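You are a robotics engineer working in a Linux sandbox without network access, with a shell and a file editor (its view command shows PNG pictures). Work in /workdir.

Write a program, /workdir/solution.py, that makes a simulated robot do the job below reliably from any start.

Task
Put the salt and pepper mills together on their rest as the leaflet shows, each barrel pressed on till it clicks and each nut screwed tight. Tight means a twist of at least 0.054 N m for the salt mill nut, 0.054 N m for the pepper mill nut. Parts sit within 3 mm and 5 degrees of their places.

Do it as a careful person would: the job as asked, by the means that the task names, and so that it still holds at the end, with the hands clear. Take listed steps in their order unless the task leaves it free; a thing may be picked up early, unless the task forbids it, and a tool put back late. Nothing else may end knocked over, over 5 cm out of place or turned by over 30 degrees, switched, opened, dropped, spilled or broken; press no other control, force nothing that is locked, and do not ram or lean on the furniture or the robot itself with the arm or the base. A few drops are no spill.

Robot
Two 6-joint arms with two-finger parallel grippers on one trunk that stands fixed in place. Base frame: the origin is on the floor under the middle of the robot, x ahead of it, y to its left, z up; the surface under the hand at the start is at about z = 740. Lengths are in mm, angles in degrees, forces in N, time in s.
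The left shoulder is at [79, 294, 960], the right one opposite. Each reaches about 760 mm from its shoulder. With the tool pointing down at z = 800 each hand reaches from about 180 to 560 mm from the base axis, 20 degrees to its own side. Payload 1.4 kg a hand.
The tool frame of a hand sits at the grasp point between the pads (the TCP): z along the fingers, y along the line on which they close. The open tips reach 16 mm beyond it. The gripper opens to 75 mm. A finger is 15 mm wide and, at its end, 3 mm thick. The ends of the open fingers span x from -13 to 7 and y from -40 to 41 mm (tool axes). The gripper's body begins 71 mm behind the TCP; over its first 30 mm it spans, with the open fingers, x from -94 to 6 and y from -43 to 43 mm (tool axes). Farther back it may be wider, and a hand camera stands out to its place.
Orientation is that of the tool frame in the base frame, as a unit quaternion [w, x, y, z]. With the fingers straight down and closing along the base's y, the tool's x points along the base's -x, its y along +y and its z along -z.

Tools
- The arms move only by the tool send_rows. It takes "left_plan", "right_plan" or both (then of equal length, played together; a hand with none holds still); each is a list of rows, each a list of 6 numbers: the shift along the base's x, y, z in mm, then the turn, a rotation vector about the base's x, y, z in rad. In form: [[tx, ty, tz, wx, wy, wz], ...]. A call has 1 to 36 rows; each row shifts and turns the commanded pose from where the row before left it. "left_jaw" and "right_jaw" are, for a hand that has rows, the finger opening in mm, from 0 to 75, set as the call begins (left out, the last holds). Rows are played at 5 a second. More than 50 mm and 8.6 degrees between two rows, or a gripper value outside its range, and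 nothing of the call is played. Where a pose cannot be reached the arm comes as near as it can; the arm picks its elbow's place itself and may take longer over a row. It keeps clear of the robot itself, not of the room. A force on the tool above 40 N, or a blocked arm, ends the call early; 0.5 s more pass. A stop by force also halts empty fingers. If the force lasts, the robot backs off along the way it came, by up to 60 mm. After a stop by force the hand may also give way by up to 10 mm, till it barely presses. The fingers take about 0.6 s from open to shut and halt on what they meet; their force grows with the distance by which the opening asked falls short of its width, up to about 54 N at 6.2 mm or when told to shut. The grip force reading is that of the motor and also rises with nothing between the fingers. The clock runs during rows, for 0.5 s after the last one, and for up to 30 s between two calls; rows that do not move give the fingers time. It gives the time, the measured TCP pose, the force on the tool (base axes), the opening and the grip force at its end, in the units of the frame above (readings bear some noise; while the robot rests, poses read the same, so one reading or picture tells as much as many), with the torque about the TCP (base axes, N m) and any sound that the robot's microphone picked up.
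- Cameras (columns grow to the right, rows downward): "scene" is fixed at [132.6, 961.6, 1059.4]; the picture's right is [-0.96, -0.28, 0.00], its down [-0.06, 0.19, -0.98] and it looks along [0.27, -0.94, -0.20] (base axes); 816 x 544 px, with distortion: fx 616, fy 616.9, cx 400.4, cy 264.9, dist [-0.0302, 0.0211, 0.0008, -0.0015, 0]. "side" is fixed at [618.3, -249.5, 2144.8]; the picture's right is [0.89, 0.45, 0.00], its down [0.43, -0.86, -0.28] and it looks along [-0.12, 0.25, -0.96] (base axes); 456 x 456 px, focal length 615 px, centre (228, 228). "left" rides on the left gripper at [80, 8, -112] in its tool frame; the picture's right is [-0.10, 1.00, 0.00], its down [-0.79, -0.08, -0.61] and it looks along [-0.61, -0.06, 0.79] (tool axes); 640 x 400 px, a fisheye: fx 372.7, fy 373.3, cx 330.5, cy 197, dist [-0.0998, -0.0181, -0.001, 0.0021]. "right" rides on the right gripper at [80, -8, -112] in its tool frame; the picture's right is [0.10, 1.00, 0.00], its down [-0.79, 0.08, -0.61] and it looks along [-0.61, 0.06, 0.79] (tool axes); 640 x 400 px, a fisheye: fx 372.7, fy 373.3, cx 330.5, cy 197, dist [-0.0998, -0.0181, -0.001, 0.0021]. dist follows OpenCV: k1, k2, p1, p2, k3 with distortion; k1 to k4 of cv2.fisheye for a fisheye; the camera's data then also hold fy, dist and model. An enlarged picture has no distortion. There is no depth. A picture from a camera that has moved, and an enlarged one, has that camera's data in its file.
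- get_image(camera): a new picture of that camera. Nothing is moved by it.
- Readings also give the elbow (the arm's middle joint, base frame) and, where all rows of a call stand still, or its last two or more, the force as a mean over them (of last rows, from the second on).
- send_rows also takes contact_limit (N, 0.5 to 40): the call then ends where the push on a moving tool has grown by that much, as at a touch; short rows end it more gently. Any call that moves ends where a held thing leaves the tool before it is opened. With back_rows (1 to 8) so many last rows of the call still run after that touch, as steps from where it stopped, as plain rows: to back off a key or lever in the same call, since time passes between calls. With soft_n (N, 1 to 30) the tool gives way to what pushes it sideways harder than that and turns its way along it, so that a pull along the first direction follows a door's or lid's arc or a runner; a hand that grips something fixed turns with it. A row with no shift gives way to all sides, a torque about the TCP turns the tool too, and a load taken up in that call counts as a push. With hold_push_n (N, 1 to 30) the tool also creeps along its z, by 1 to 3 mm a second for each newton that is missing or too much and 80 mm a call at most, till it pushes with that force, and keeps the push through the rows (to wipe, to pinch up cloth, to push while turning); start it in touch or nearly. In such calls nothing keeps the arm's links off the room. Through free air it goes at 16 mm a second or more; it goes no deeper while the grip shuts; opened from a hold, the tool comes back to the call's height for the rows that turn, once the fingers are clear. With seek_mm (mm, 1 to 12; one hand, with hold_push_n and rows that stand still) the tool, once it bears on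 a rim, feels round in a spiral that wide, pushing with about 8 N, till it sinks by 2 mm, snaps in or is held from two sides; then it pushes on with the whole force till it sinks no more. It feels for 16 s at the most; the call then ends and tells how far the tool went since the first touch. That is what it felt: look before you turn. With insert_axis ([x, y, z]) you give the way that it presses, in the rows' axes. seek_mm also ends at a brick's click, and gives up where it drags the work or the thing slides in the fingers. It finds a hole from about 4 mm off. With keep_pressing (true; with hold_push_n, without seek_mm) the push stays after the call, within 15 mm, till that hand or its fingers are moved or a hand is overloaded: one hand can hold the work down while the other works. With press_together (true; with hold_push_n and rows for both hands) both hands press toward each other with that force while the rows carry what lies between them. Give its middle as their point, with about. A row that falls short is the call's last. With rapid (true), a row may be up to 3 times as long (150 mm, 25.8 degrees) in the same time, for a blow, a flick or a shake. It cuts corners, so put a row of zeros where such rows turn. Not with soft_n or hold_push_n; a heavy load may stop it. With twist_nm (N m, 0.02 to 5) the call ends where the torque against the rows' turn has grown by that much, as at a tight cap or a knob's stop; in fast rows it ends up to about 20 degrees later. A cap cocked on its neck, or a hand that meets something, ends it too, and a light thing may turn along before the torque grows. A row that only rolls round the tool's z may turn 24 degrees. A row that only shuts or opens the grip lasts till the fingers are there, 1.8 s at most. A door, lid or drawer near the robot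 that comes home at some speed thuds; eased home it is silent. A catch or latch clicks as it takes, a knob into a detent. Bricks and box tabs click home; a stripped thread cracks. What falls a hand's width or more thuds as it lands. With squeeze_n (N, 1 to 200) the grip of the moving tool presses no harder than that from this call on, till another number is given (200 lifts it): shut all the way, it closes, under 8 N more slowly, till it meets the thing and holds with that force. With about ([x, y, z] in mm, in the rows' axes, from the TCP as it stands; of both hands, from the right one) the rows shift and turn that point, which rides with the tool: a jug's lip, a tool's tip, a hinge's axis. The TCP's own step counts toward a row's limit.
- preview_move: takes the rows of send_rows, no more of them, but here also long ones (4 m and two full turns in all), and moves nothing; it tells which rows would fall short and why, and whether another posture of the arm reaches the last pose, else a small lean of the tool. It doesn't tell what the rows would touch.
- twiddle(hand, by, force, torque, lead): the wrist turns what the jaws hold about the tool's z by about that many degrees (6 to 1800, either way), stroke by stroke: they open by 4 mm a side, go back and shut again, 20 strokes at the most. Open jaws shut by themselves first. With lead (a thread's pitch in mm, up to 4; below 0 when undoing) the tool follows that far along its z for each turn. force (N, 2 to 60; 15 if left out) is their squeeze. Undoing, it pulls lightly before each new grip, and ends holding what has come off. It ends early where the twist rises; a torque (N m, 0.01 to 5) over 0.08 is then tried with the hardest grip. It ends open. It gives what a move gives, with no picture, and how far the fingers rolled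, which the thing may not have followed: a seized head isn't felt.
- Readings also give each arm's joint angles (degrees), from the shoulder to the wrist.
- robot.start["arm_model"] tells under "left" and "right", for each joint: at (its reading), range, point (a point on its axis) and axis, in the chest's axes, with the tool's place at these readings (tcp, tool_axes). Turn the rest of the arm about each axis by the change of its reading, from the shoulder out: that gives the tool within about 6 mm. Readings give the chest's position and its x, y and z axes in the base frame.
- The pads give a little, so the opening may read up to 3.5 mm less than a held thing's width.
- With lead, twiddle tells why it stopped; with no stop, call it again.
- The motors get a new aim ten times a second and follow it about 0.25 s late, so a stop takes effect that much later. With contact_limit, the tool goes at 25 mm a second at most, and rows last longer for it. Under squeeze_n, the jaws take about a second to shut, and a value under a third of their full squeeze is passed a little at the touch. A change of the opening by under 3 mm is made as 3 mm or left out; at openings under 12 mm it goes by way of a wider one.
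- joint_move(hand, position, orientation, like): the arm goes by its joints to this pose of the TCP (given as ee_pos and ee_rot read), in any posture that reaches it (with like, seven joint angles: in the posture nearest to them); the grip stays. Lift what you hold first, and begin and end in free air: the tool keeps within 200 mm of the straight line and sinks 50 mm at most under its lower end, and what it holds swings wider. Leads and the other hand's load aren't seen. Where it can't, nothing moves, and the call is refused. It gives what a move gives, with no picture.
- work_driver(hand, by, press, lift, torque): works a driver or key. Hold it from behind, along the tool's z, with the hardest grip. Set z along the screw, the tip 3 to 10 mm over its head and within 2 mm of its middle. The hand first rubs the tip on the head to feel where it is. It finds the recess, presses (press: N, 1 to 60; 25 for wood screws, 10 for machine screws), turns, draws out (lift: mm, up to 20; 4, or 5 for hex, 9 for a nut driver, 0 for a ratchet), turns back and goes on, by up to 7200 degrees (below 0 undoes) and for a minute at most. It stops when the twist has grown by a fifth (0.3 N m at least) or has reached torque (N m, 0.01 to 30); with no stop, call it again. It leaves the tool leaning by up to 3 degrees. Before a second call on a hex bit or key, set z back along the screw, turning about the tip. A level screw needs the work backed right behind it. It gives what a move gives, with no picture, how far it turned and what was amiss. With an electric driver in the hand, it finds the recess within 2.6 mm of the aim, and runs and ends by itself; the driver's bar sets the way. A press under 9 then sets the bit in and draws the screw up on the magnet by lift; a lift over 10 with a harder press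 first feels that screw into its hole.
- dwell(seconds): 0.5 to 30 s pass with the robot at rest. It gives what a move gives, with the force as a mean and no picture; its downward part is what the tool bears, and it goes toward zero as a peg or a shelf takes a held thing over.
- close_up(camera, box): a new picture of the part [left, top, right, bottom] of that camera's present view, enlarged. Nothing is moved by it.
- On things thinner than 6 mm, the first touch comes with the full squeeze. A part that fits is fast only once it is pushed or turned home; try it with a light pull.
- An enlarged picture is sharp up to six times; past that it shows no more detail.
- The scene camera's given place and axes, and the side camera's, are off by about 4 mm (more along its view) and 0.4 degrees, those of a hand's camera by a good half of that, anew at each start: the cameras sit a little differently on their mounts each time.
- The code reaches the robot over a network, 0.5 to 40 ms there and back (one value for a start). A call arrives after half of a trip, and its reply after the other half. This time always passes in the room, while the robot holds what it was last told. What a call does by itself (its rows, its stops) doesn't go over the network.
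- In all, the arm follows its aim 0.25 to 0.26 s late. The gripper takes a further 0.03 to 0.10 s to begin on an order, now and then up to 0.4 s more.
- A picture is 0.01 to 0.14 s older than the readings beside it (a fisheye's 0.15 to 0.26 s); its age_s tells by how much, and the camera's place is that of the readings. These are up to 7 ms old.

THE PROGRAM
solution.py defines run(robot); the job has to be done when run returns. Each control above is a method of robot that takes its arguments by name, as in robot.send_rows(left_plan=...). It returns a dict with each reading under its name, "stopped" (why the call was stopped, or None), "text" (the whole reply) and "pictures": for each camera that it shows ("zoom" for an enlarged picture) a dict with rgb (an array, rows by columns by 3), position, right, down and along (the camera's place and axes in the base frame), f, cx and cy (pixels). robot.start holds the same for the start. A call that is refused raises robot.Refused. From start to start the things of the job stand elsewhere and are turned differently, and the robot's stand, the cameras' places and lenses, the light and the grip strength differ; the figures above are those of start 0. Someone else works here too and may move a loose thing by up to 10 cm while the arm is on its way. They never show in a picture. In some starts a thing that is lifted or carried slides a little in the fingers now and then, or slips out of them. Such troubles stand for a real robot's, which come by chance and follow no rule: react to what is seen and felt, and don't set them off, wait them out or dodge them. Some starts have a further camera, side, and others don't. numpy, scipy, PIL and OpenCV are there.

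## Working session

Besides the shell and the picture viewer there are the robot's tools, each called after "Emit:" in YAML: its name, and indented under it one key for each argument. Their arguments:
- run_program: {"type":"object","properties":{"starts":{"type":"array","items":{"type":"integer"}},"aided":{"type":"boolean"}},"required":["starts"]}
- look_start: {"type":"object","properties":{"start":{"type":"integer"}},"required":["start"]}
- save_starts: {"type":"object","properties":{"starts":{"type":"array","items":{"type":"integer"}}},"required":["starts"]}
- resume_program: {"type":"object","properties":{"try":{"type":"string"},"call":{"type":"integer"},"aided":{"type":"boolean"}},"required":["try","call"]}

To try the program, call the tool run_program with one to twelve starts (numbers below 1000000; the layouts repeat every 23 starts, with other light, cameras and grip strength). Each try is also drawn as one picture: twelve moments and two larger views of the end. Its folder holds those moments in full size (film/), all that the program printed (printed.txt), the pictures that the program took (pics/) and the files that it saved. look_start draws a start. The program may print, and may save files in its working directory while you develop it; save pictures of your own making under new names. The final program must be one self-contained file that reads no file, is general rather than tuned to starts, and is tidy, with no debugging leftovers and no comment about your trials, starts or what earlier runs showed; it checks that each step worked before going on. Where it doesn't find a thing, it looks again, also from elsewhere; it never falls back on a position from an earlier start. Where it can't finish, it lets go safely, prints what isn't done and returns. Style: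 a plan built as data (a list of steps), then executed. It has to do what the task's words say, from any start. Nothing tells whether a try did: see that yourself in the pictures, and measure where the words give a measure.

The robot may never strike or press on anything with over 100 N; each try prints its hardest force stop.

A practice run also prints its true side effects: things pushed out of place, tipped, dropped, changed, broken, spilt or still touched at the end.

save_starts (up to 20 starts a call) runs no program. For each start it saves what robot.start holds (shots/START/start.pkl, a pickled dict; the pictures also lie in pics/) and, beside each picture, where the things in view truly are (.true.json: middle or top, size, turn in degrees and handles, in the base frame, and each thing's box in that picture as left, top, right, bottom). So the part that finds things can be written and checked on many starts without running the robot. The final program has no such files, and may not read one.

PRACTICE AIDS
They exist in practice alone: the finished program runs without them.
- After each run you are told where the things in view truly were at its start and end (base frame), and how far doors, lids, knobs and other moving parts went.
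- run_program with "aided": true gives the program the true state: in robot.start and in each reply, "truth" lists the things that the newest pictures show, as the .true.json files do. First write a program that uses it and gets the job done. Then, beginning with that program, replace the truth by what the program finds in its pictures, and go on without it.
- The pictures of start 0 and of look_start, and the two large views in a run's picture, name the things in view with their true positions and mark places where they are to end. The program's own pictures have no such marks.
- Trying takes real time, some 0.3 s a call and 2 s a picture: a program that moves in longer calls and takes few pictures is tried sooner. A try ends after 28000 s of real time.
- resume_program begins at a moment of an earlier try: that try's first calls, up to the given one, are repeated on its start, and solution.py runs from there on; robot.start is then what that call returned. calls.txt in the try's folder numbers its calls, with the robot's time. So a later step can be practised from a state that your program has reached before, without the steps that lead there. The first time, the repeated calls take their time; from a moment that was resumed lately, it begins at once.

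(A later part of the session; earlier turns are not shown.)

```bash
cd /workdir && cat m/d_belief.py m/e_arm.py
```

```text
from c_vision import *


# ---------------------------------------------------------------- what is believed about arms and things

def spread(x, y, z, roll_deg, pitch_deg, yaw_deg):
    """The covariance of a twist with these standard deviations."""
    return np.diag(np.square([x, y, z, roll_deg * DEG, pitch_deg * DEG, yaw_deg * DEG]))


def turned(T, covariance):
    """A twist's covariance, taken from the frame T to the frame that T is given in."""
    return adjoint(T) @ covariance @ adjoint(T).T


class Belief:
    """A Kalman filter over the errors of the arms, the cameras and the things' poses."""

    def __init__(self):
        self.covariance = np.zeros((0, 0))
        self.members = []

    def enrol(self, member, covariance):
        first = len(self.covariance)
        self.covariance = block_diag(self.covariance, covariance)
        self.members.append(member)
        return slice(first, len(self.covariance))

    def rows(self, columns):
        return np.eye(len(self.covariance))[columns]

    def replace(self, columns, rows, noise=0.0):
        """The errors in these columns become rows @ (all errors), plus noise."""
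        self.covariance[columns] = rows @ self.covariance
        self.covariance[:, columns] = self.covariance @ rows.T
        self.covariance[columns, columns] += noise

    def update(self, H, information, pull):
        """Takes in a measurement of H @ (all errors), given in information form."""
        PH = self.covariance @ H.T
        gain = PH @ np.linalg.inv(np.eye(len(H)) + information @ H @ PH)
        P = self.covariance - gain @ information @ PH.T
        self.covariance = (P + P.T) / 2
        change = gain @ pull
        for member in self.members:
            member.correct(change[member.columns])


class Frame:
    """A pose on a parent frame (None is the room), known up to a small twist in its own axes."""

    def __init__(self, belief, parent, local, covariance):
        self.belief, self.parent, self.local = belief, parent, local
        self.columns = belief.enrol(self, covariance)

    @property
    def pose(self):
        return self.parent.pose @ self.local if self.parent else self.local

    def sensitivity(self):
        """The twist of this frame that each of the filter's errors causes."""
        own = self.belief.rows(self.columns)
        return own + adjoint(inverse(self.local)) @ self.parent.sensitivity() if self.parent else own

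    def seen_from(self, other):
        """The pose in the other frame, and its sensitivity."""
        if other is None:
            return self.pose, self.sensitivity()
        T = inverse(other.pose) @ self.pose
        return T, self.sensitivity() - adjoint(inverse(T)) @ other.sensitivity()

    def correct(self, twist):
        self.local = self.local @ from_twist(twist)

    def reset(self, parent, local, covariance):
        self.parent, self.local = parent, local
        self.belief.replace(self.columns, 0 * self.belief.rows(self.columns), covariance)

    def hang_on(self, parent):
        self.local, rows = self.seen_from(parent)
        self.parent = parent
        self.belief.replace(self.columns, rows)

    def loosen(self, covariance):
        self.belief.covariance[self.columns, self.columns] += covariance

    def confine(self, other, point, axis, value, deviation):
        """Takes in that a point of this frame has the given coordinate in the other frame."""
        T, rows = self.seen_from(other)
        along = T[axis, :3]
        miss = value - along @ point - T[axis, 3]
        self.belief.update(np.r_[along, np.cross(point, along)][None] @ rows, np.eye(1) / deviation ** 2, [miss / deviation ** 2])


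class Hand:
    """Where a hand truly is, given its joint readings.

    The errors are a twist of the arm's stand and, for each joint, an offset, a flex for each N m of load,
    a play, and a drift that takes up the remainder and changes as the arm moves.
    """
    parent = None
    USUAL = np.array([[0, 0, -3, 0, -0.4, 0], [0] * 6, [0, 0.03, 0.05, 0.45, 1, 0.5], [0.13, 0, 0, 0, 0, 0], [0] * 6])
    UNSURE = np.array([[9, 6, 4, 0.5, 0.5, 0.6], [0.3, 0.5, 0.5, 1.7, 1.7, 2.5], [0.01, 0.04, 0.05, 0.3, 0.4, 0.5],
                       [0.05, 0.02, 0.02, 0.03, 0.05, 0.05], [0.07, 0.04, 0.05, 0.12, 0.12, 0.15]])
    UNITS = np.where(np.arange(30).reshape(5, 6) < 3, 1, DEG)

    def __init__(self, belief, side, q):
        self.belief, self.side, self.q = belief, side, q
        self.errors, self.slack = self.USUAL * self.UNITS, np.zeros(6)
        self.columns = belief.enrol(self, np.diag((self.UNSURE * self.UNITS).ravel() ** 2))
        self.pose = self.at(q)

    def correct(self, change):
        self.errors = self.errors + change.reshape(5, 6)
        self.pose = self.at(self.q)

    def stand(self):
        pivot = shift(*shoulder(self.side))
        return pivot @ from_twist(self.errors[0]) @ inverse(pivot)

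    def causes(self, q):
        return np.array([np.ones(6), gravity_torques(self.side, q), -self.slack, np.ones(6)])

    def bend(self, q):
        return (self.errors[1:] * self.causes(q)).sum(0)

    def at(self, q):
        return self.stand() @ forward(self.side, q + self.bend(q))

    def readings_for(self, T):
        """The joint readings at which the hand truly has each pose, and the room that they leave."""
        true, room = joints_for(self.side, inverse(self.stand()) @ T)
        q = true - self.bend(true if true.ndim == 1 else self.q)
        return q, np.minimum(room, np.minimum(q - JOINT_LOW, JOINT_HIGH - q).min(-1))

    def sensitivity(self):
        twists = joint_twists(self.side, self.q + self.bend(self.q))
        blocks = [adjoint(shift(*shoulder(self.side)))] + [twists * cause for cause in self.causes(self.q)]
        return adjoint(inverse(self.pose) @ self.stand()) @ np.hstack(blocks) @ self.belief.rows(self.columns)

    def follow(self, path):
        """Takes in that the joints went along this path."""
        start = self.q
        for q in path:
            self.slack, self.q = np.clip(self.slack + (q - self.q) / (0.13 * DEG), -1, 1), q
        kept = np.exp(-0.01 - np.linalg.norm(self.q - start) / (25 * DEG))
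        self.errors[4] *= kept
        self.drift(kept, 1 - kept ** 2)
        self.pose = self.at(self.q)

    def drift(self, kept, added):
        """Keeps a part of the drift's error, and adds so many times its usual variance."""
        columns = slice(self.columns.stop - 6, self.columns.stop)
        self.belief.replace(columns, kept * self.belief.rows(columns), added * np.diag((self.UNSURE[4] * DEG) ** 2))


def camera_mount(side):
    m = SIDES[side]
    return shift(79.5, -7.9 * m, -112.5) @ spin(2, -0.1 * m) @ spin(1, -37.7 * DEG) @ spin(2, np.pi / 2)


def joint_readings(side, reply):
    """The joint angles, sharpened by the pose that is read beside them."""
    q = np.delete(reply[f'{side}_joint angles'], 2) * DEG
    rotation = Rotation.from_quat(np.roll(reply[f'{side}_ee_rot'], -1)).as_matrix()
    miss = step_between(forward(side, q), pose(reply[f'{side}_ee_pos'], rotation))
    weights = np.repeat([1 / 0.12, 1 / 0.0008], 3)
    system = np.r_[jacobian(side, q) * weights[:, None], np.eye(6) / 0.0006]
    return q + np.linalg.lstsq(system, np.r_[miss * weights, np.zeros(6)], rcond=None)[0]


def step_between(A, B):
    """The shift and the turn from A to B, in base axes."""
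    return np.r_[B[:3, 3] - A[:3, 3], Rotation.from_matrix(B[:3, :3] @ A[:3, :3].T).as_rotvec()]


def model_error(T, points):
    """How far a fit to these edge samples can be off because the shape is not exact."""
    centre = points.mean(0)
    size = max(4.0, np.sqrt(((points - centre) ** 2).sum(1).mean()))
    depth = (inverse(T)[:3, 3] - centre) * 0.08 / size
    return turned(shift(*centre), block_diag(0.1 ** 2 * np.eye(3) + np.outer(depth, depth), (0.15 / size) ** 2 * np.eye(3)))
from d_belief import *


# ---------------------------------------------------------------- one arm: its moves and its pictures

GRIP_POINT = np.array([-1.0, 0, 8])
WIDE_BOX = [180, 0, 480, 300]


def parking(side):
    return shift(250, -370 * SIDES[side], 990) @ tool_turn(0, 0)


def joint_path(side, corners):
    """How far along a path through these joint angles each of them lies, and a function that gives the angles at any distance."""
    dense = np.concatenate([np.linspace(a, b, 12, endpoint=False) for a, b in itertools.pairwise(corners)] + [corners[-1:]])
    T = forward(side, dense)
    moves = np.linalg.norm(np.diff(T[:, :3, 3], axis=0), axis=1)
    turns = Rotation.from_matrix(T[1:, :3, :3] @ np.swapaxes(T[:-1, :3, :3], 1, 2)).magnitude()
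    along = np.r_[0, np.cumsum(np.maximum(moves, 330 * np.maximum(turns, np.abs(np.diff(dense, axis=0)).max(1))) + 1e-6)]
    return along[::12], lambda marks: np.transpose([np.interp(marks, along, joint) for joint in dense.T])


def crowded_ends(length, count):
    """Distances from 0 to the length that lie closest together at both ends."""
    return length * (1 - np.cos(np.linspace(0, np.pi, count))) / 2


def paced(side, corners, pace):
    """Rows of joint angles along a path through the corners. They keep to the pace at each corner, and change it gently."""
    along, angles_at = joint_path(side, corners)
    marks = crowded_ends(along[-1], 150)
    limits = np.r_[0, np.interp(marks[1:-1], along, np.broadcast_to(pace, len(along))), 0]
    speeds = np.sqrt((limits ** 2 + 0.65 * np.max(pace) * np.abs(marks[:, None] - marks)).min(1))
    times = np.r_[0, np.cumsum(2 * np.diff(marks) / (speeds[1:] + speeds[:-1]))]
    return angles_at(np.interp(np.linspace(0, times[-1], max(3, int(times[-1]) + 2))[1:], times, marks))


class Arm:
    """An arm is sent to its aim (joint angles) plus a trim, which makes up for its sag and friction.

    Its stations are the poses that it will take, which the other arm has to keep clear of.
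    """

    def __init__(self, robot, belief, side):
        self.robot, self.side, self.reply, self.other = robot, side, robot.start, None
        self.hand = Hand(belief, side, joint_readings(side, robot.start))
        self.aim, self.trim, self.sent = self.hand.q, np.zeros(6), forward(side, self.hand.q)
        self.lens = robot.start['pictures'][side]
        self.eye = carry(inverse(self.sent), self.lens['position'][None])
        mount = pose(self.eye[0], camera_mount(side)[:3, :3])
        self.camera = Frame(belief, self.hand, mount, spread(2.3, 2.3, 2.3, 0.3, 0.3, 0.3))
        self.held, self.jaw, self.clicked = None, 75.0, False
        self.stations, self.parked = [parking(side)], False

    @property
    def opening(self):
        return self.reply[f'{self.side}_opening']

    @property
    def wrench(self):
        force = self.reply.get(f'{self.side}_mean force', self.reply[f'{self.side}_force'])
        return np.r_[force, 1000 * np.array(self.reply[f'{self.side}_moment'])]

    @contextmanager
    def stationed(self, poses):
        self.stations = poses
        try:
            yield
        finally:
            self.stations = [parking(self.side)]

    def read(self, reply):
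        """Takes in the readings of an arm that was at rest, or was stopped."""
        self.reply, q = reply, joint_readings(self.side, reply)
        if np.abs(q - self.hand.q).max() > 0.04 * DEG:
            self.hand.follow([q])

    def play(self, path, jaw=None, **options):
        """Plays joint angles, one row each, and takes in the readings."""
        if jaw is not None:
            self.jaw = options[f'{self.side}_jaw'] = float(np.clip(jaw, 0, 75))
        for part in np.array_split(np.array(path), (len(path) + 35) // 36):
            poses = [self.sent, *forward(self.side, part + self.trim)]
            rows = [step_between(a, b).round(6).tolist() for a, b in itertools.pairwise(poses)]
            self.reply = self.robot.send_rows(**{f'{self.side}_plan': rows}, **options)
            self.aim, self.sent, self.parked = part[-1], poses[-1], False
            self.clicked |= bool(re.search('heard.*(click|snap)', self.reply['text']))
            self.other.read(self.reply)
            if self.reply['stopped'] or 'out of reach' in self.reply['text']:
                self.fell_short()
            else:
                self.hand.follow(part - part[-1] + joint_readings(self.side, self.reply))

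    def fell_short(self):
        """After a move that ended early, the pose that is read becomes the commanded one. Only a small shortfall is no trouble."""
        side, reply = self.side, self.reply
        self.read(reply)
        short = step_between(self.sent, forward(side, self.hand.q))
        self.aim, self.trim, self.sent = self.hand.q, np.zeros(6), forward(side, self.hand.q)
        if reply['stopped']:
            raise (Slip if 'left the tool' in reply['stopped'] else Trouble)(f"the {side} arm was stopped: {reply['stopped']}")
        position, orientation, like = (np.array(reply[f'{side}_{name}']).tolist() for name in ('ee_pos', 'ee_rot', 'joint angles'))
        with suppress(self.robot.Refused):
            self.read(self.robot.joint_move(hand=side, position=position, orientation=orientation, like=like))
        if np.linalg.norm(short[:3]) > 8 or np.linalg.norm(short[3:]) > 4 * DEG:
            raise Trouble(f'a pose was out of the reach of the {side} arm')

    def hold(self, rows, **options):
        self.play([self.aim] * rows, **options)

    def open(self, jaw):
        for _ in range(3):
            with suppress(Slip):
                self.hold(3, jaw=jaw)
            if self.opening > self.jaw - 5:
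                return
        raise Trouble(f'the fingers of the {self.side} hand do not open')

    def relax(self, still=0, **options):
        """Takes the push off the hand where it is."""
        self.move([self.hand.q], 20, still, **options)

    def shut(self, squeeze):
        self.relax(4, jaw=0, squeeze_n=squeeze)
        for _ in range(3):
            if self.reply[f'{self.side}_grip_force'] < 3:
                self.hold(2)

    def has(self, part):
        """Whether the fingers are as far apart as they are round this part."""
        return max(PARTS[part.kind].width - 8, 2.5) < self.opening < 2 * max(part.shape.bands)[0] + 2

    def rebase(self, part=0.8, wanted=None):
        """Trims by a part of the lag behind the aim, or behind the wanted angles; the next move makes up for it."""
        trim = np.clip(self.trim + part * ((self.aim if wanted is None else wanted) - self.hand.q), -2 * DEG, 2 * DEG)
        self.trim, self.aim = trim, self.aim + self.trim - trim

    def drop_trim(self):
        self.aim, self.trim = self.aim + self.trim, np.zeros(6)

    def reaches(self, T):
        return self.hand.readings_for(T)[1] > 2 * DEG

    def joints(self, T, push=0.0, point=GRIP_POINT):
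        """The joint angles to ask for so that the hand has the pose while it pushes straight down at the point."""
        q, room = self.hand.readings_for(T)
        if room < 0:
            raise Trouble(f'a pose is beyond the reach of the {self.side} arm')
        return q - push * rises(self.side, q, point) / STIFFNESS if push else q

    def move(self, corners, pace=32, still=2, **options):
        """Goes through the corners. Pictures are a little late, so the last rows stand still."""
        self.play([*paced(self.side, np.array([self.aim, *corners]), pace), *[corners[-1]] * still], **options)

    def glide(self, T, pace=12, **options):
        """Moves the hand along a straight line."""
        start = self.hand.pose
        count = int(np.linalg.norm(T[:3, 3] - start[:3, 3]) / 15) + 1
        self.move([self.joints(between(start, T, (k + 1) / count)) for k in range(count)], pace, 1, **options)

    def miss(self, T, point=GRIP_POINT):
        """How far a point of the hand is from where the pose would put it."""
        return (carry(self.hand.pose, point[None]) - carry(T, point[None]))[0]

    def settle(self, T, point=GRIP_POINT, tolerance=1.1):
        """Works the hand onto a pose in free air, against the friction of its joints. It gives up where it rests on something."""
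        for _ in range(5):
            if np.linalg.norm(self.miss(T, point)) < tolerance or self.wrench[2] > 4:
                return
            self.rebase()
            self.play([self.joints(T)])

    def picture(self, points=None):
        """An enlarged picture that holds the points, or a wide one. An outstretched arm is slow to come to rest."""
        if self.hand.q[2] < 36 * DEG:
            self.hold(2)
        box = WIDE_BOX
        if points is not None:
            seen = carry(inverse(self.camera.pose), points)
            flat = np.clip(seen[:, :2] / np.maximum(seen[:, 2:], 10), (-0.9, -0.6), (0.9, 0.4))
            half = max(0.55 * np.ptp(flat, axis=0).max(), 50 / max(seen[:, 2].mean(), 100), 0.15)
            middle = (flat.min(0) + flat.max(0)) / 2
            middle[1] = max(middle[1], half - 0.62)
            lens = self.lens
            K = np.array([[lens['f'], 0, lens['cx']], [0, lens['fy'], lens['cy']], [0, 0, 1]])
            corners = cv2.fisheye.distortPoints((middle + half * grid([-1, 1], [-1, 1]))[None], K, lens['dist'])[0]
            box = [corners[:2, 0].mean(), corners[::2, 1].mean(), corners[2:, 0].mean(), corners[1::2, 1].mean()]
            box = np.clip(np.round(box), 0, [640, 400] * 2).astype(int).tolist()
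        for _ in range(2):
            picture = self.robot.close_up(camera=self.side, box=box)['pictures']['zoom']
            if np.linalg.norm(carry(forward(self.side, self.hand.q), self.eye) - picture['position']) < 2:
                break
            self.hold(2)
        return View(picture)
```

```bash
cd /workdir && cat m/f_scene.py
```

```text
from e_arm import *


# ---------------------------------------------------------------- the things on the table

TEMPLATES = {kind: Template(shape) for kind, shape in SHAPES.items() if kind != 'fingers'}
TABLE_CELLS = grid(np.arange(180, 840, 10.0), np.arange(-640, 641, 10.0), [TABLE])
KEY_STEP = 0.5 * DEG
BARE, FARTHEST = 0.035, 725
HIDDEN, GONE, THERE, MOVED = range(4)
COUNTS = {'holder': 1, **{kind: 2 for kind in PARTS}}
USUAL_RESTINGS = [(kind, SHAPES[kind].restings[kind == 'barrel']) for kind in COUNTS if kind != 'shaft']
LIKELY = {'rest': 0.6, 'holder': 0.62, 'barrel': 0.5}
WARMTH = {'shaft': 3, 'ring': 4}
Sighting = namedtuple('Sighting', 'kind pose centre support evidence')


def lying(shape, T, shift_mm, turn_deg):
    """The covariance, in its own axes, of a thing that rests on the table in about this pose. A short one may rock on its side."""
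    level = inverse(T) @ shift(*T[:3, 3])
    turn_deg *= 1 if tilt(T) > 0.1 else 0.5
    rocking = (abs(T[2, 2]) < 0.9 and shape.height < 40) * turned(shift(*shape.centre), spread(0.7, 0.7, 0, 5, 5, 0))
    return turned(level, spread(shift_mm, shift_mm, 0.2, 0.15, 0.15, turn_deg)) + rocking


def within_reach(point):
    return any(np.linalg.norm((point - shoulder(side))[:2]) < FARTHEST for side in SIDES)


class Thing(Frame):
    """A thing with its pose. Its doubt is how it may have been displaced since it was last seen."""

    def __init__(self, belief):
        super().__init__(belief, None, np.eye(4), np.zeros((6, 6)))
        self.tones = []

    def become(self, kind, parent, local, covariance, doubt):
        self.kind, self.shape, self.doubt = kind, SHAPES[kind], doubt
        self.reset(parent, local, covariance)
        self.supports = []
        self.forget_key()

    def forget_key(self):
        self.votes, self.key_felt = np.zeros(round((self.shape.key_period or KEY_STEP) / KEY_STEP)), False

    @property
    def key(self):
        """The angle of its slots, lugs or square in its own axes."""
        return self.votes.argmax() * KEY_STEP

    def feel_key(self, direction):
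        """Takes in that a flat of the thing faces in this direction."""
        x, y, _ = direction @ self.pose[:3, :3]
        self.votes = 1.0 * (np.arange(len(self.votes)) == round(np.arctan2(y, x) / KEY_STEP) % len(self.votes))
        self.key_felt = True

    @property
    def tone(self):
        tones, weights = np.transpose([(0, 1e-6), *self.tones])
        return np.average(tones, weights=weights)

    @property
    def keyed_pose(self):
        return self.pose @ spin(2, self.key)

    @property
    def centre(self):
        return carry(self.pose, self.shape.centre[None])[0]

    @property
    def corners(self):
        return carry(self.pose, self.shape.corners)

    def edges(self, T):
        return self.shape.edges(inverse(T)[:3, 3], self.key if self.votes.any() else None)


class Scene:
    """All things found so far, and the looking that finds and follows them."""

    def __init__(self, belief, arms):
        self.belief, self.arms = belief, arms
        self.things, self.lost, self.decoys, self.spare = [], [], [], Thing(self.belief)
        self.busy, self.sorting = np.full(len(TABLE_CELLS), np.inf), True

    def of_kind(self, kind):
        return [thing for thing in self.things if thing.kind == kind]

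    def add(self, kind, parent, local, covariance, doubt):
        """A thing of this kind has been found: one that was lost, or else a new one."""
        thing = next((thing for thing in self.lost if thing.kind == kind), None) or Thing(self.belief)
        if thing in self.lost:
            self.lost.remove(thing)
        thing.become(kind, parent, local, covariance, doubt)
        self.things.append(thing)
        return thing

    def lose(self, thing):
        """The thing is no longer where it was last seen."""
        thing.hang_on(None)
        self.things.remove(thing)
        self.lost.append(thing)

    def unhidden(self, arm, view, thing):
        """A function that keeps those of a thing's edges that neither a hand nor another thing hides."""
        to_camera = inverse(arm.camera.pose)
        hands = [(other, inverse(to_camera @ other.hand.pose)) for other in self.arms if thing.kind != 'fingers'
                 and (other is arm or np.linalg.norm(other.hand.pose[:3, 3] - thing.centre) < 200)]
        sight = unit(thing.centre - arm.camera.pose[:3, 3])
        others = [(other.shape, inverse(to_camera @ other.pose)) for other in self.things if other is not thing
                  and np.linalg.norm(np.cross(other.centre - thing.centre, sight))
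                  < np.linalg.norm(other.shape.corners[-1] - other.shape.centre) + np.linalg.norm(thing.shape.corners[-1] - thing.shape.centre)]

        def keep(T, edges):
            seen = carry(T, edges.points)
            shown = view.holds(view.project(seen))
            for other, back in hands:
                shown &= ~hand_hides(back[:3, 3], carry(back, seen), other.opening, 0.7 if other is arm else 1.2)
            for shape, back in others:
                if shown.any():
                    shown[shown] = ~shape.hides(back[:3, 3], carry(back, seen[shown]))
            return pick_edges(edges, shown)

        return keep

    def measure(self, arm, view, thing, doubt=0.0, least_shown=0.0):
        """The fit of a thing in the view, or None if too little of it shows."""
        T, H = thing.seen_from(arm.camera)
        if not view.holds(view.project(carry(T, thing.shape.skin))).any():
            return None
        keep, whole = self.unhidden(arm, view, thing), thing.edges(T)
        points = keep(T, whole).points
        if len(points) < max(25, least_shown * len(whole.points)):
            return None
        covariance = H @ self.belief.covariance @ H.T + model_error(T, points) + doubt
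        return fit(view, T, covariance, lambda T: keep(T, thing.edges(T)))

    def observe(self, arm, view, thing, least_shown=0.15, doubt=1):
        """Takes in what the view shows of a thing, and tells whether it is HIDDEN, GONE, THERE or MOVED a little.

        doubt scales how far from its believed pose the thing is also looked for.
        """
        found = self.measure(arm, view, thing, 0.0, least_shown)
        if found is None:
            return HIDDEN
        displaced = self.measure(arm, view, thing, doubt ** 2 * thing.doubt) if doubt else None
        moved = displaced is not None and displaced.support > found.support + (0.07 if found.surprise < 20 else -0.03)
        found = displaced if moved else found
        thing.supports.append(found.support)
        note('observe', arm, view, thing, found, moved)
        if found.support < (0.33 + 0.05 * doubt if moved else 0.28):
            return GONE
        if moved:
            thing.loosen(doubt ** 2 * thing.doubt)
        softened = np.linalg.inv(np.eye(6) + found.information @ model_error(found.pose, found.points))
        self.belief.update(thing.seen_from(arm.camera)[1], softened @ found.information, softened @ found.pull)
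        if thing.shape.round and self.sorting and found.support > 0.4:
            self.read_tone(arm, view, thing)
        if thing.shape.key_period and not thing.key_felt:
            self.read_key(arm, view, thing, found.pose)
        return MOVED if moved else THERE

    def read_key(self, arm, view, thing, T):
        """Votes on the angle of a thing's key.

        An edge counts as much as a turn would move it across itself, and a view as much as it has one clear answer.
        """
        keep, eye, votes = self.unhidden(arm, view, thing), inverse(T)[:3, 3], np.zeros(len(thing.votes))
        near, pixels_a_mm = T @ spin(2, np.arange(-6, 6) * KEY_STEP), view.f / T[2, 3]
        for k in range(6, len(votes), 12):
            edges = keep(T, thing.shape.key_edges(eye, k * KEY_STEP))
            if len(edges.points):
                relief, stroke = view.relief(moved_edges(near, edges))
                way = unit(view.project(carry(near @ spin(2, 0.01), edges.points)) - view.project(carry(near, edges.points)))
                weight = np.linalg.norm(stroke, axis=-1) / pixels_a_mm * (1 - (way * unit(stroke)).sum(-1) ** 2)
                votes[k - 6:k + 6] = (relief * weight).sum(1) / (weight.sum(1) + 10)
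        votes = gaussian_filter1d(votes, 1.2, mode='wrap') - gaussian_filter1d(votes, 16, mode='wrap')
        rival = np.roll(votes, -votes.argmax())[16:-16].max() / max(votes.max(), 1e-6)
        clear = np.clip(2 * (1 - rival), 0.1, 1)
        thing.votes = (1 - 0.3 * clear) * thing.votes + clear * np.maximum(votes, 0) * min(1, pixels_a_mm / 6) ** 2
        note('key', view, thing, T, 100 * votes)

    def read_tone(self, arm, view, thing):
        """Notes how pale the thing's wall is beside what it stands on, which is high for the salt mill's parts.

        Its ceramic burrs are warmer in hue than the steel ones, its other parts cooler than wood and brass.
        """
        T = inverse(arm.camera.pose) @ thing.pose
        wall, facing = thing.shape.wall(inverse(T)[:3, 3])
        shown = self.unhidden(arm, view, thing)(T, wall).points
        floor = carry(thing.parent.pose, thing.parent.shape.corners)[:, 2].max() if thing.parent else TABLE
        radius = np.linalg.norm((carry(thing.pose, thing.shape.skin) - thing.centre)[:, :2], axis=1).max()
        around = carry(inverse(arm.camera.pose), arc((*thing.centre[:2], floor), radius + 11, 2.0).points)
        around = around[view.holds(view.project(around))]
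        if len(shown) > 20 and len(around) > 20:
            red, green, blue = np.transpose([np.median(sample(view.image, view.project(X)), axis=0) for X in (carry(T, shown), around)])
            own, beside = np.log(green) + WARMTH.get(thing.kind, -6) * (red - blue) / (red + blue)
            thing.tones.append((own - beside, facing ** 2 * len(shown) / len(wall.points) * min(view.f / T[2, 3], 4)))

    def look(self, arms, *things, frame=None, doubt=1):
        """Takes a close picture of the things with each arm, and tells for each thing whether it is HIDDEN, GONE or THERE.

        Where one picture moves a thing, the pictures before it are taken in once more.
        """
        frame = np.concatenate([thing.corners for thing in things]) if frame is None else frame
        views, answers = [(arm, arm.picture(frame)) for arm in arms], []
        for (arm, view), rest in itertools.product(views, set(self.of_kind('rest')) - set(things)):
            self.observe(arm, view, rest, doubt=min(doubt, 1))
        for thing in things:
            seen = []
            for k, (arm, view) in enumerate(views):
                seen.append(self.observe(arm, view, thing, doubt=doubt))
                for earlier in views[:k] if seen[-1] == MOVED else []:
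                    self.observe(*earlier, thing, doubt=0)
            answers.append(min(max(seen), THERE))
        return answers

    def see_fingers(self, arm):
        """Places the camera on its hand by where it sees the open fingers."""
        self.spare.become('fingers', arm.hand, np.eye(4), spread(0.1, 0.1, 0.1, 0.05, 0.05, 0.05), 0.0)
        self.observe(arm, arm.picture(self.spare.corners), self.spare)

    def sightings(self, arm, view, restings, hint=None):
        """What the view seems to show besides the known things, best first; with a hint, only what is near it."""
        camera, mount, found = arm.camera.pose, arm.camera.local, []
        cells = grid(*(np.arange(4.0, size, 8) for size in view.size[::-1]))[:, ::-1]
        open_view = ~hand_hides(mount[:3, 3], carry(mount, 300 * view.rays(cells)), arm.opening, 3).reshape(view.size[1] // 8, -1)
        low, high = (hint.centre - 30, hint.centre + 30) if hint else (TABLE_CELLS[0], TABLE_CELLS[-1])

        def spots(step):
            places = grid(np.arange(low[0], high[0], step), np.arange(low[1], high[1], step), [TABLE + 10])
            seen = carry(inverse(camera), places)
            pixels = view.project(seen)
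            shown = view.holds(pixels, 10) & (seen[:, 2] < 600)
            columns, rows = (pixels[shown] // 8).astype(int).T
            return places[shown][open_view[rows, columns], :2]

        def guesses(kind, resting):
            """A nut on its side mirrors the table and shows little outline, so each spot of its size is tried at all bearings."""
            if kind == 'nut' and abs(resting[2, 2]) < 0.5:
                return [(kind, T @ turn @ resting) for _, T in guesses(kind, np.eye(4)) for turn in spin(2, np.arange(0, 360, 20) * DEG)]
            best = detect(view, camera, open_view, TEMPLATES[kind], resting, spots, self.floor, 2 if hint else 5)
            return [(kind, T) for score, T in best if score > 0.33]

        hinted = [(hint.kind, self.laid(hint.kind, hint.pose))] if hint else []
        for kind, T in itertools.chain(hinted, *(guesses(*way) for way in restings)):
            shape = SHAPES[kind]
            self.spare.become(kind, None, T, lying(shape, T, 1.5, 2), 0.0)
            if shape.round and not within_reach(self.spare.centre) or self.explained(self.spare.centre, camera[:3, 3]):
                continue
            good = self.measure(arm, view, self.spare, 0.0, 0.65)
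            if good and good.support > 0.36:
                T, length = camera @ good.pose, np.sqrt(len(good.points) * getattr(shape, 'step', 2.0))
                found.append(Sighting(kind, T, carry(T, shape.centre[None])[0], good.support, (good.support - 0.25) * length))
        return sorted(found, key=lambda sighting: -sighting.evidence)

    def explained(self, point, eye):
        """Whether a known thing is at the point or in front of it."""
        ray = point + unit(eye - point) * np.arange(0, 200, 4.0)[:, None]
        return any(thing.shape.distance(carry(inverse(thing.pose), ray)).min() < 2 for thing in self.things + self.decoys)

    def scan(self, arm, restings, least=0.0):
        """Looks from where the arm is for things that lie in one of these ways, and adds those that fit at least so well."""
        view, kinds = arm.picture(), {kind for kind, _ in restings}
        others = set(COUNTS if self.sorting else PARTS) - kinds if 'rest' not in kinds else []
        rivals = restings + [usual for usual in USUAL_RESTINGS if usual[0] in others]
        for thing in sorted(self.things, key=lambda thing: -len(thing.shape.skin)):
            self.observe(arm, view, thing, 0.6, doubt=int(not thing.shape.round))
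        self.map_table(arm, view)
        tried = []
        for hint in self.sightings(arm, view, restings):
            shape, centre = SHAPES[hint.kind], hint.centre
            if hint.support < LIKELY.get(hint.kind, 0.42) or self.explained(centre, arm.camera.pose[:3, 3]) \
                    or any(np.linalg.norm(centre - other) < 15 for other in tried):
                continue
            tried.append(centre)
            close = arm.picture(carry(hint.pose, shape.corners))
            best = self.sightings(arm, close, rivals, hint)
            note('inspect', hint, best, close)
            on_print = not self.sorting and self.busy[cdist(TABLE_CELLS, [centre]).argmin()] > BARE
            if best and best[0].kind in kinds and best[0].support > max(least, 0.65 * on_print, LIKELY.get(best[0].kind, 0.42)):
                shape, T = SHAPES[best[0].kind], self.laid(best[0].kind, best[0].pose)
                thing = self.add(best[0].kind, None, T, lying(shape, T, 6, 3), lying(shape, T, 8, 6))
                self.observe(arm, close, thing)
                if thing.kind == 'holder':
                    self.find_shafts(arm, thing)
                if least:
                    return

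    def floor(self, places):
        """The height of what a thing at each place would lie on: the table or, if it has fallen there, the rest or the holder."""
        heights = np.full(len(places), TABLE)
        for block in [] if self.sorting else self.of_kind('rest') + self.of_kind('holder'):
            inside = block.shape.distance(carry(inverse(block.pose), np.c_[places[:, :2], np.full(len(places), TABLE + 5)])) < 0
            heights[inside] = TABLE + block.shape.corners[-1, 2]
        return heights

    def laid(self, kind, T):
        """The pose nearest to T in which a thing of this kind lies at rest."""
        shape = SHAPES[kind]
        resting = min(shape.restings, key=lambda R: abs(tilt(R) - tilt(T)))
        centre = carry(T, shape.centre[None])[0]
        bearing = np.arctan2(T[1, 2], T[0, 2]) if abs(resting[2, 2]) < 0.999 else heading(T @ inverse(resting))
        level = shift(*centre[:2], self.floor(centre[None])[0]) @ spin(2, bearing) @ resting
        return level @ spin(2, heading(inverse(level) @ T))

    def find_shafts(self, arm, holder):
        """Looks into both sockets of the holder."""
        self.things = [thing for thing in self.things if thing.parent is not holder]
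        for x in (-32, 32):
            shaft = self.add('shaft', holder, shift(x, 0, 13), spread(0.5, 0.5, 0.3, 1, 1, 0), spread(1, 1, 1, 2, 2, 0))
            self.observe(arm, arm.picture(shaft.corners), shaft)
        for shaft in sorted(self.of_kind('shaft'), key=lambda shaft: np.inf if shaft.parent is not holder else sum(shaft.supports))[:-2]:
            self.things.remove(shaft)

    def map_table(self, arm, view):
        """Keeps, for each cell of the table, the least contrast that any view showed round it."""
        seen, mount = carry(inverse(arm.camera.pose), TABLE_CELLS), arm.camera.local
        pixels = view.project(seen)
        shown = view.holds(pixels, 12) & (seen[:, 2] < 600) & ~hand_hides(mount[:3, 3], carry(mount, seen), arm.opening, 6)
        contrast = cv2.dilate(cv2.blur(view.contrast, (3, 3)), np.ones((21, 21), np.uint8))
        columns, rows = pixels[shown].astype(int).T
        self.busy[shown] = np.minimum(self.busy[shown], contrast[rows, columns])
```

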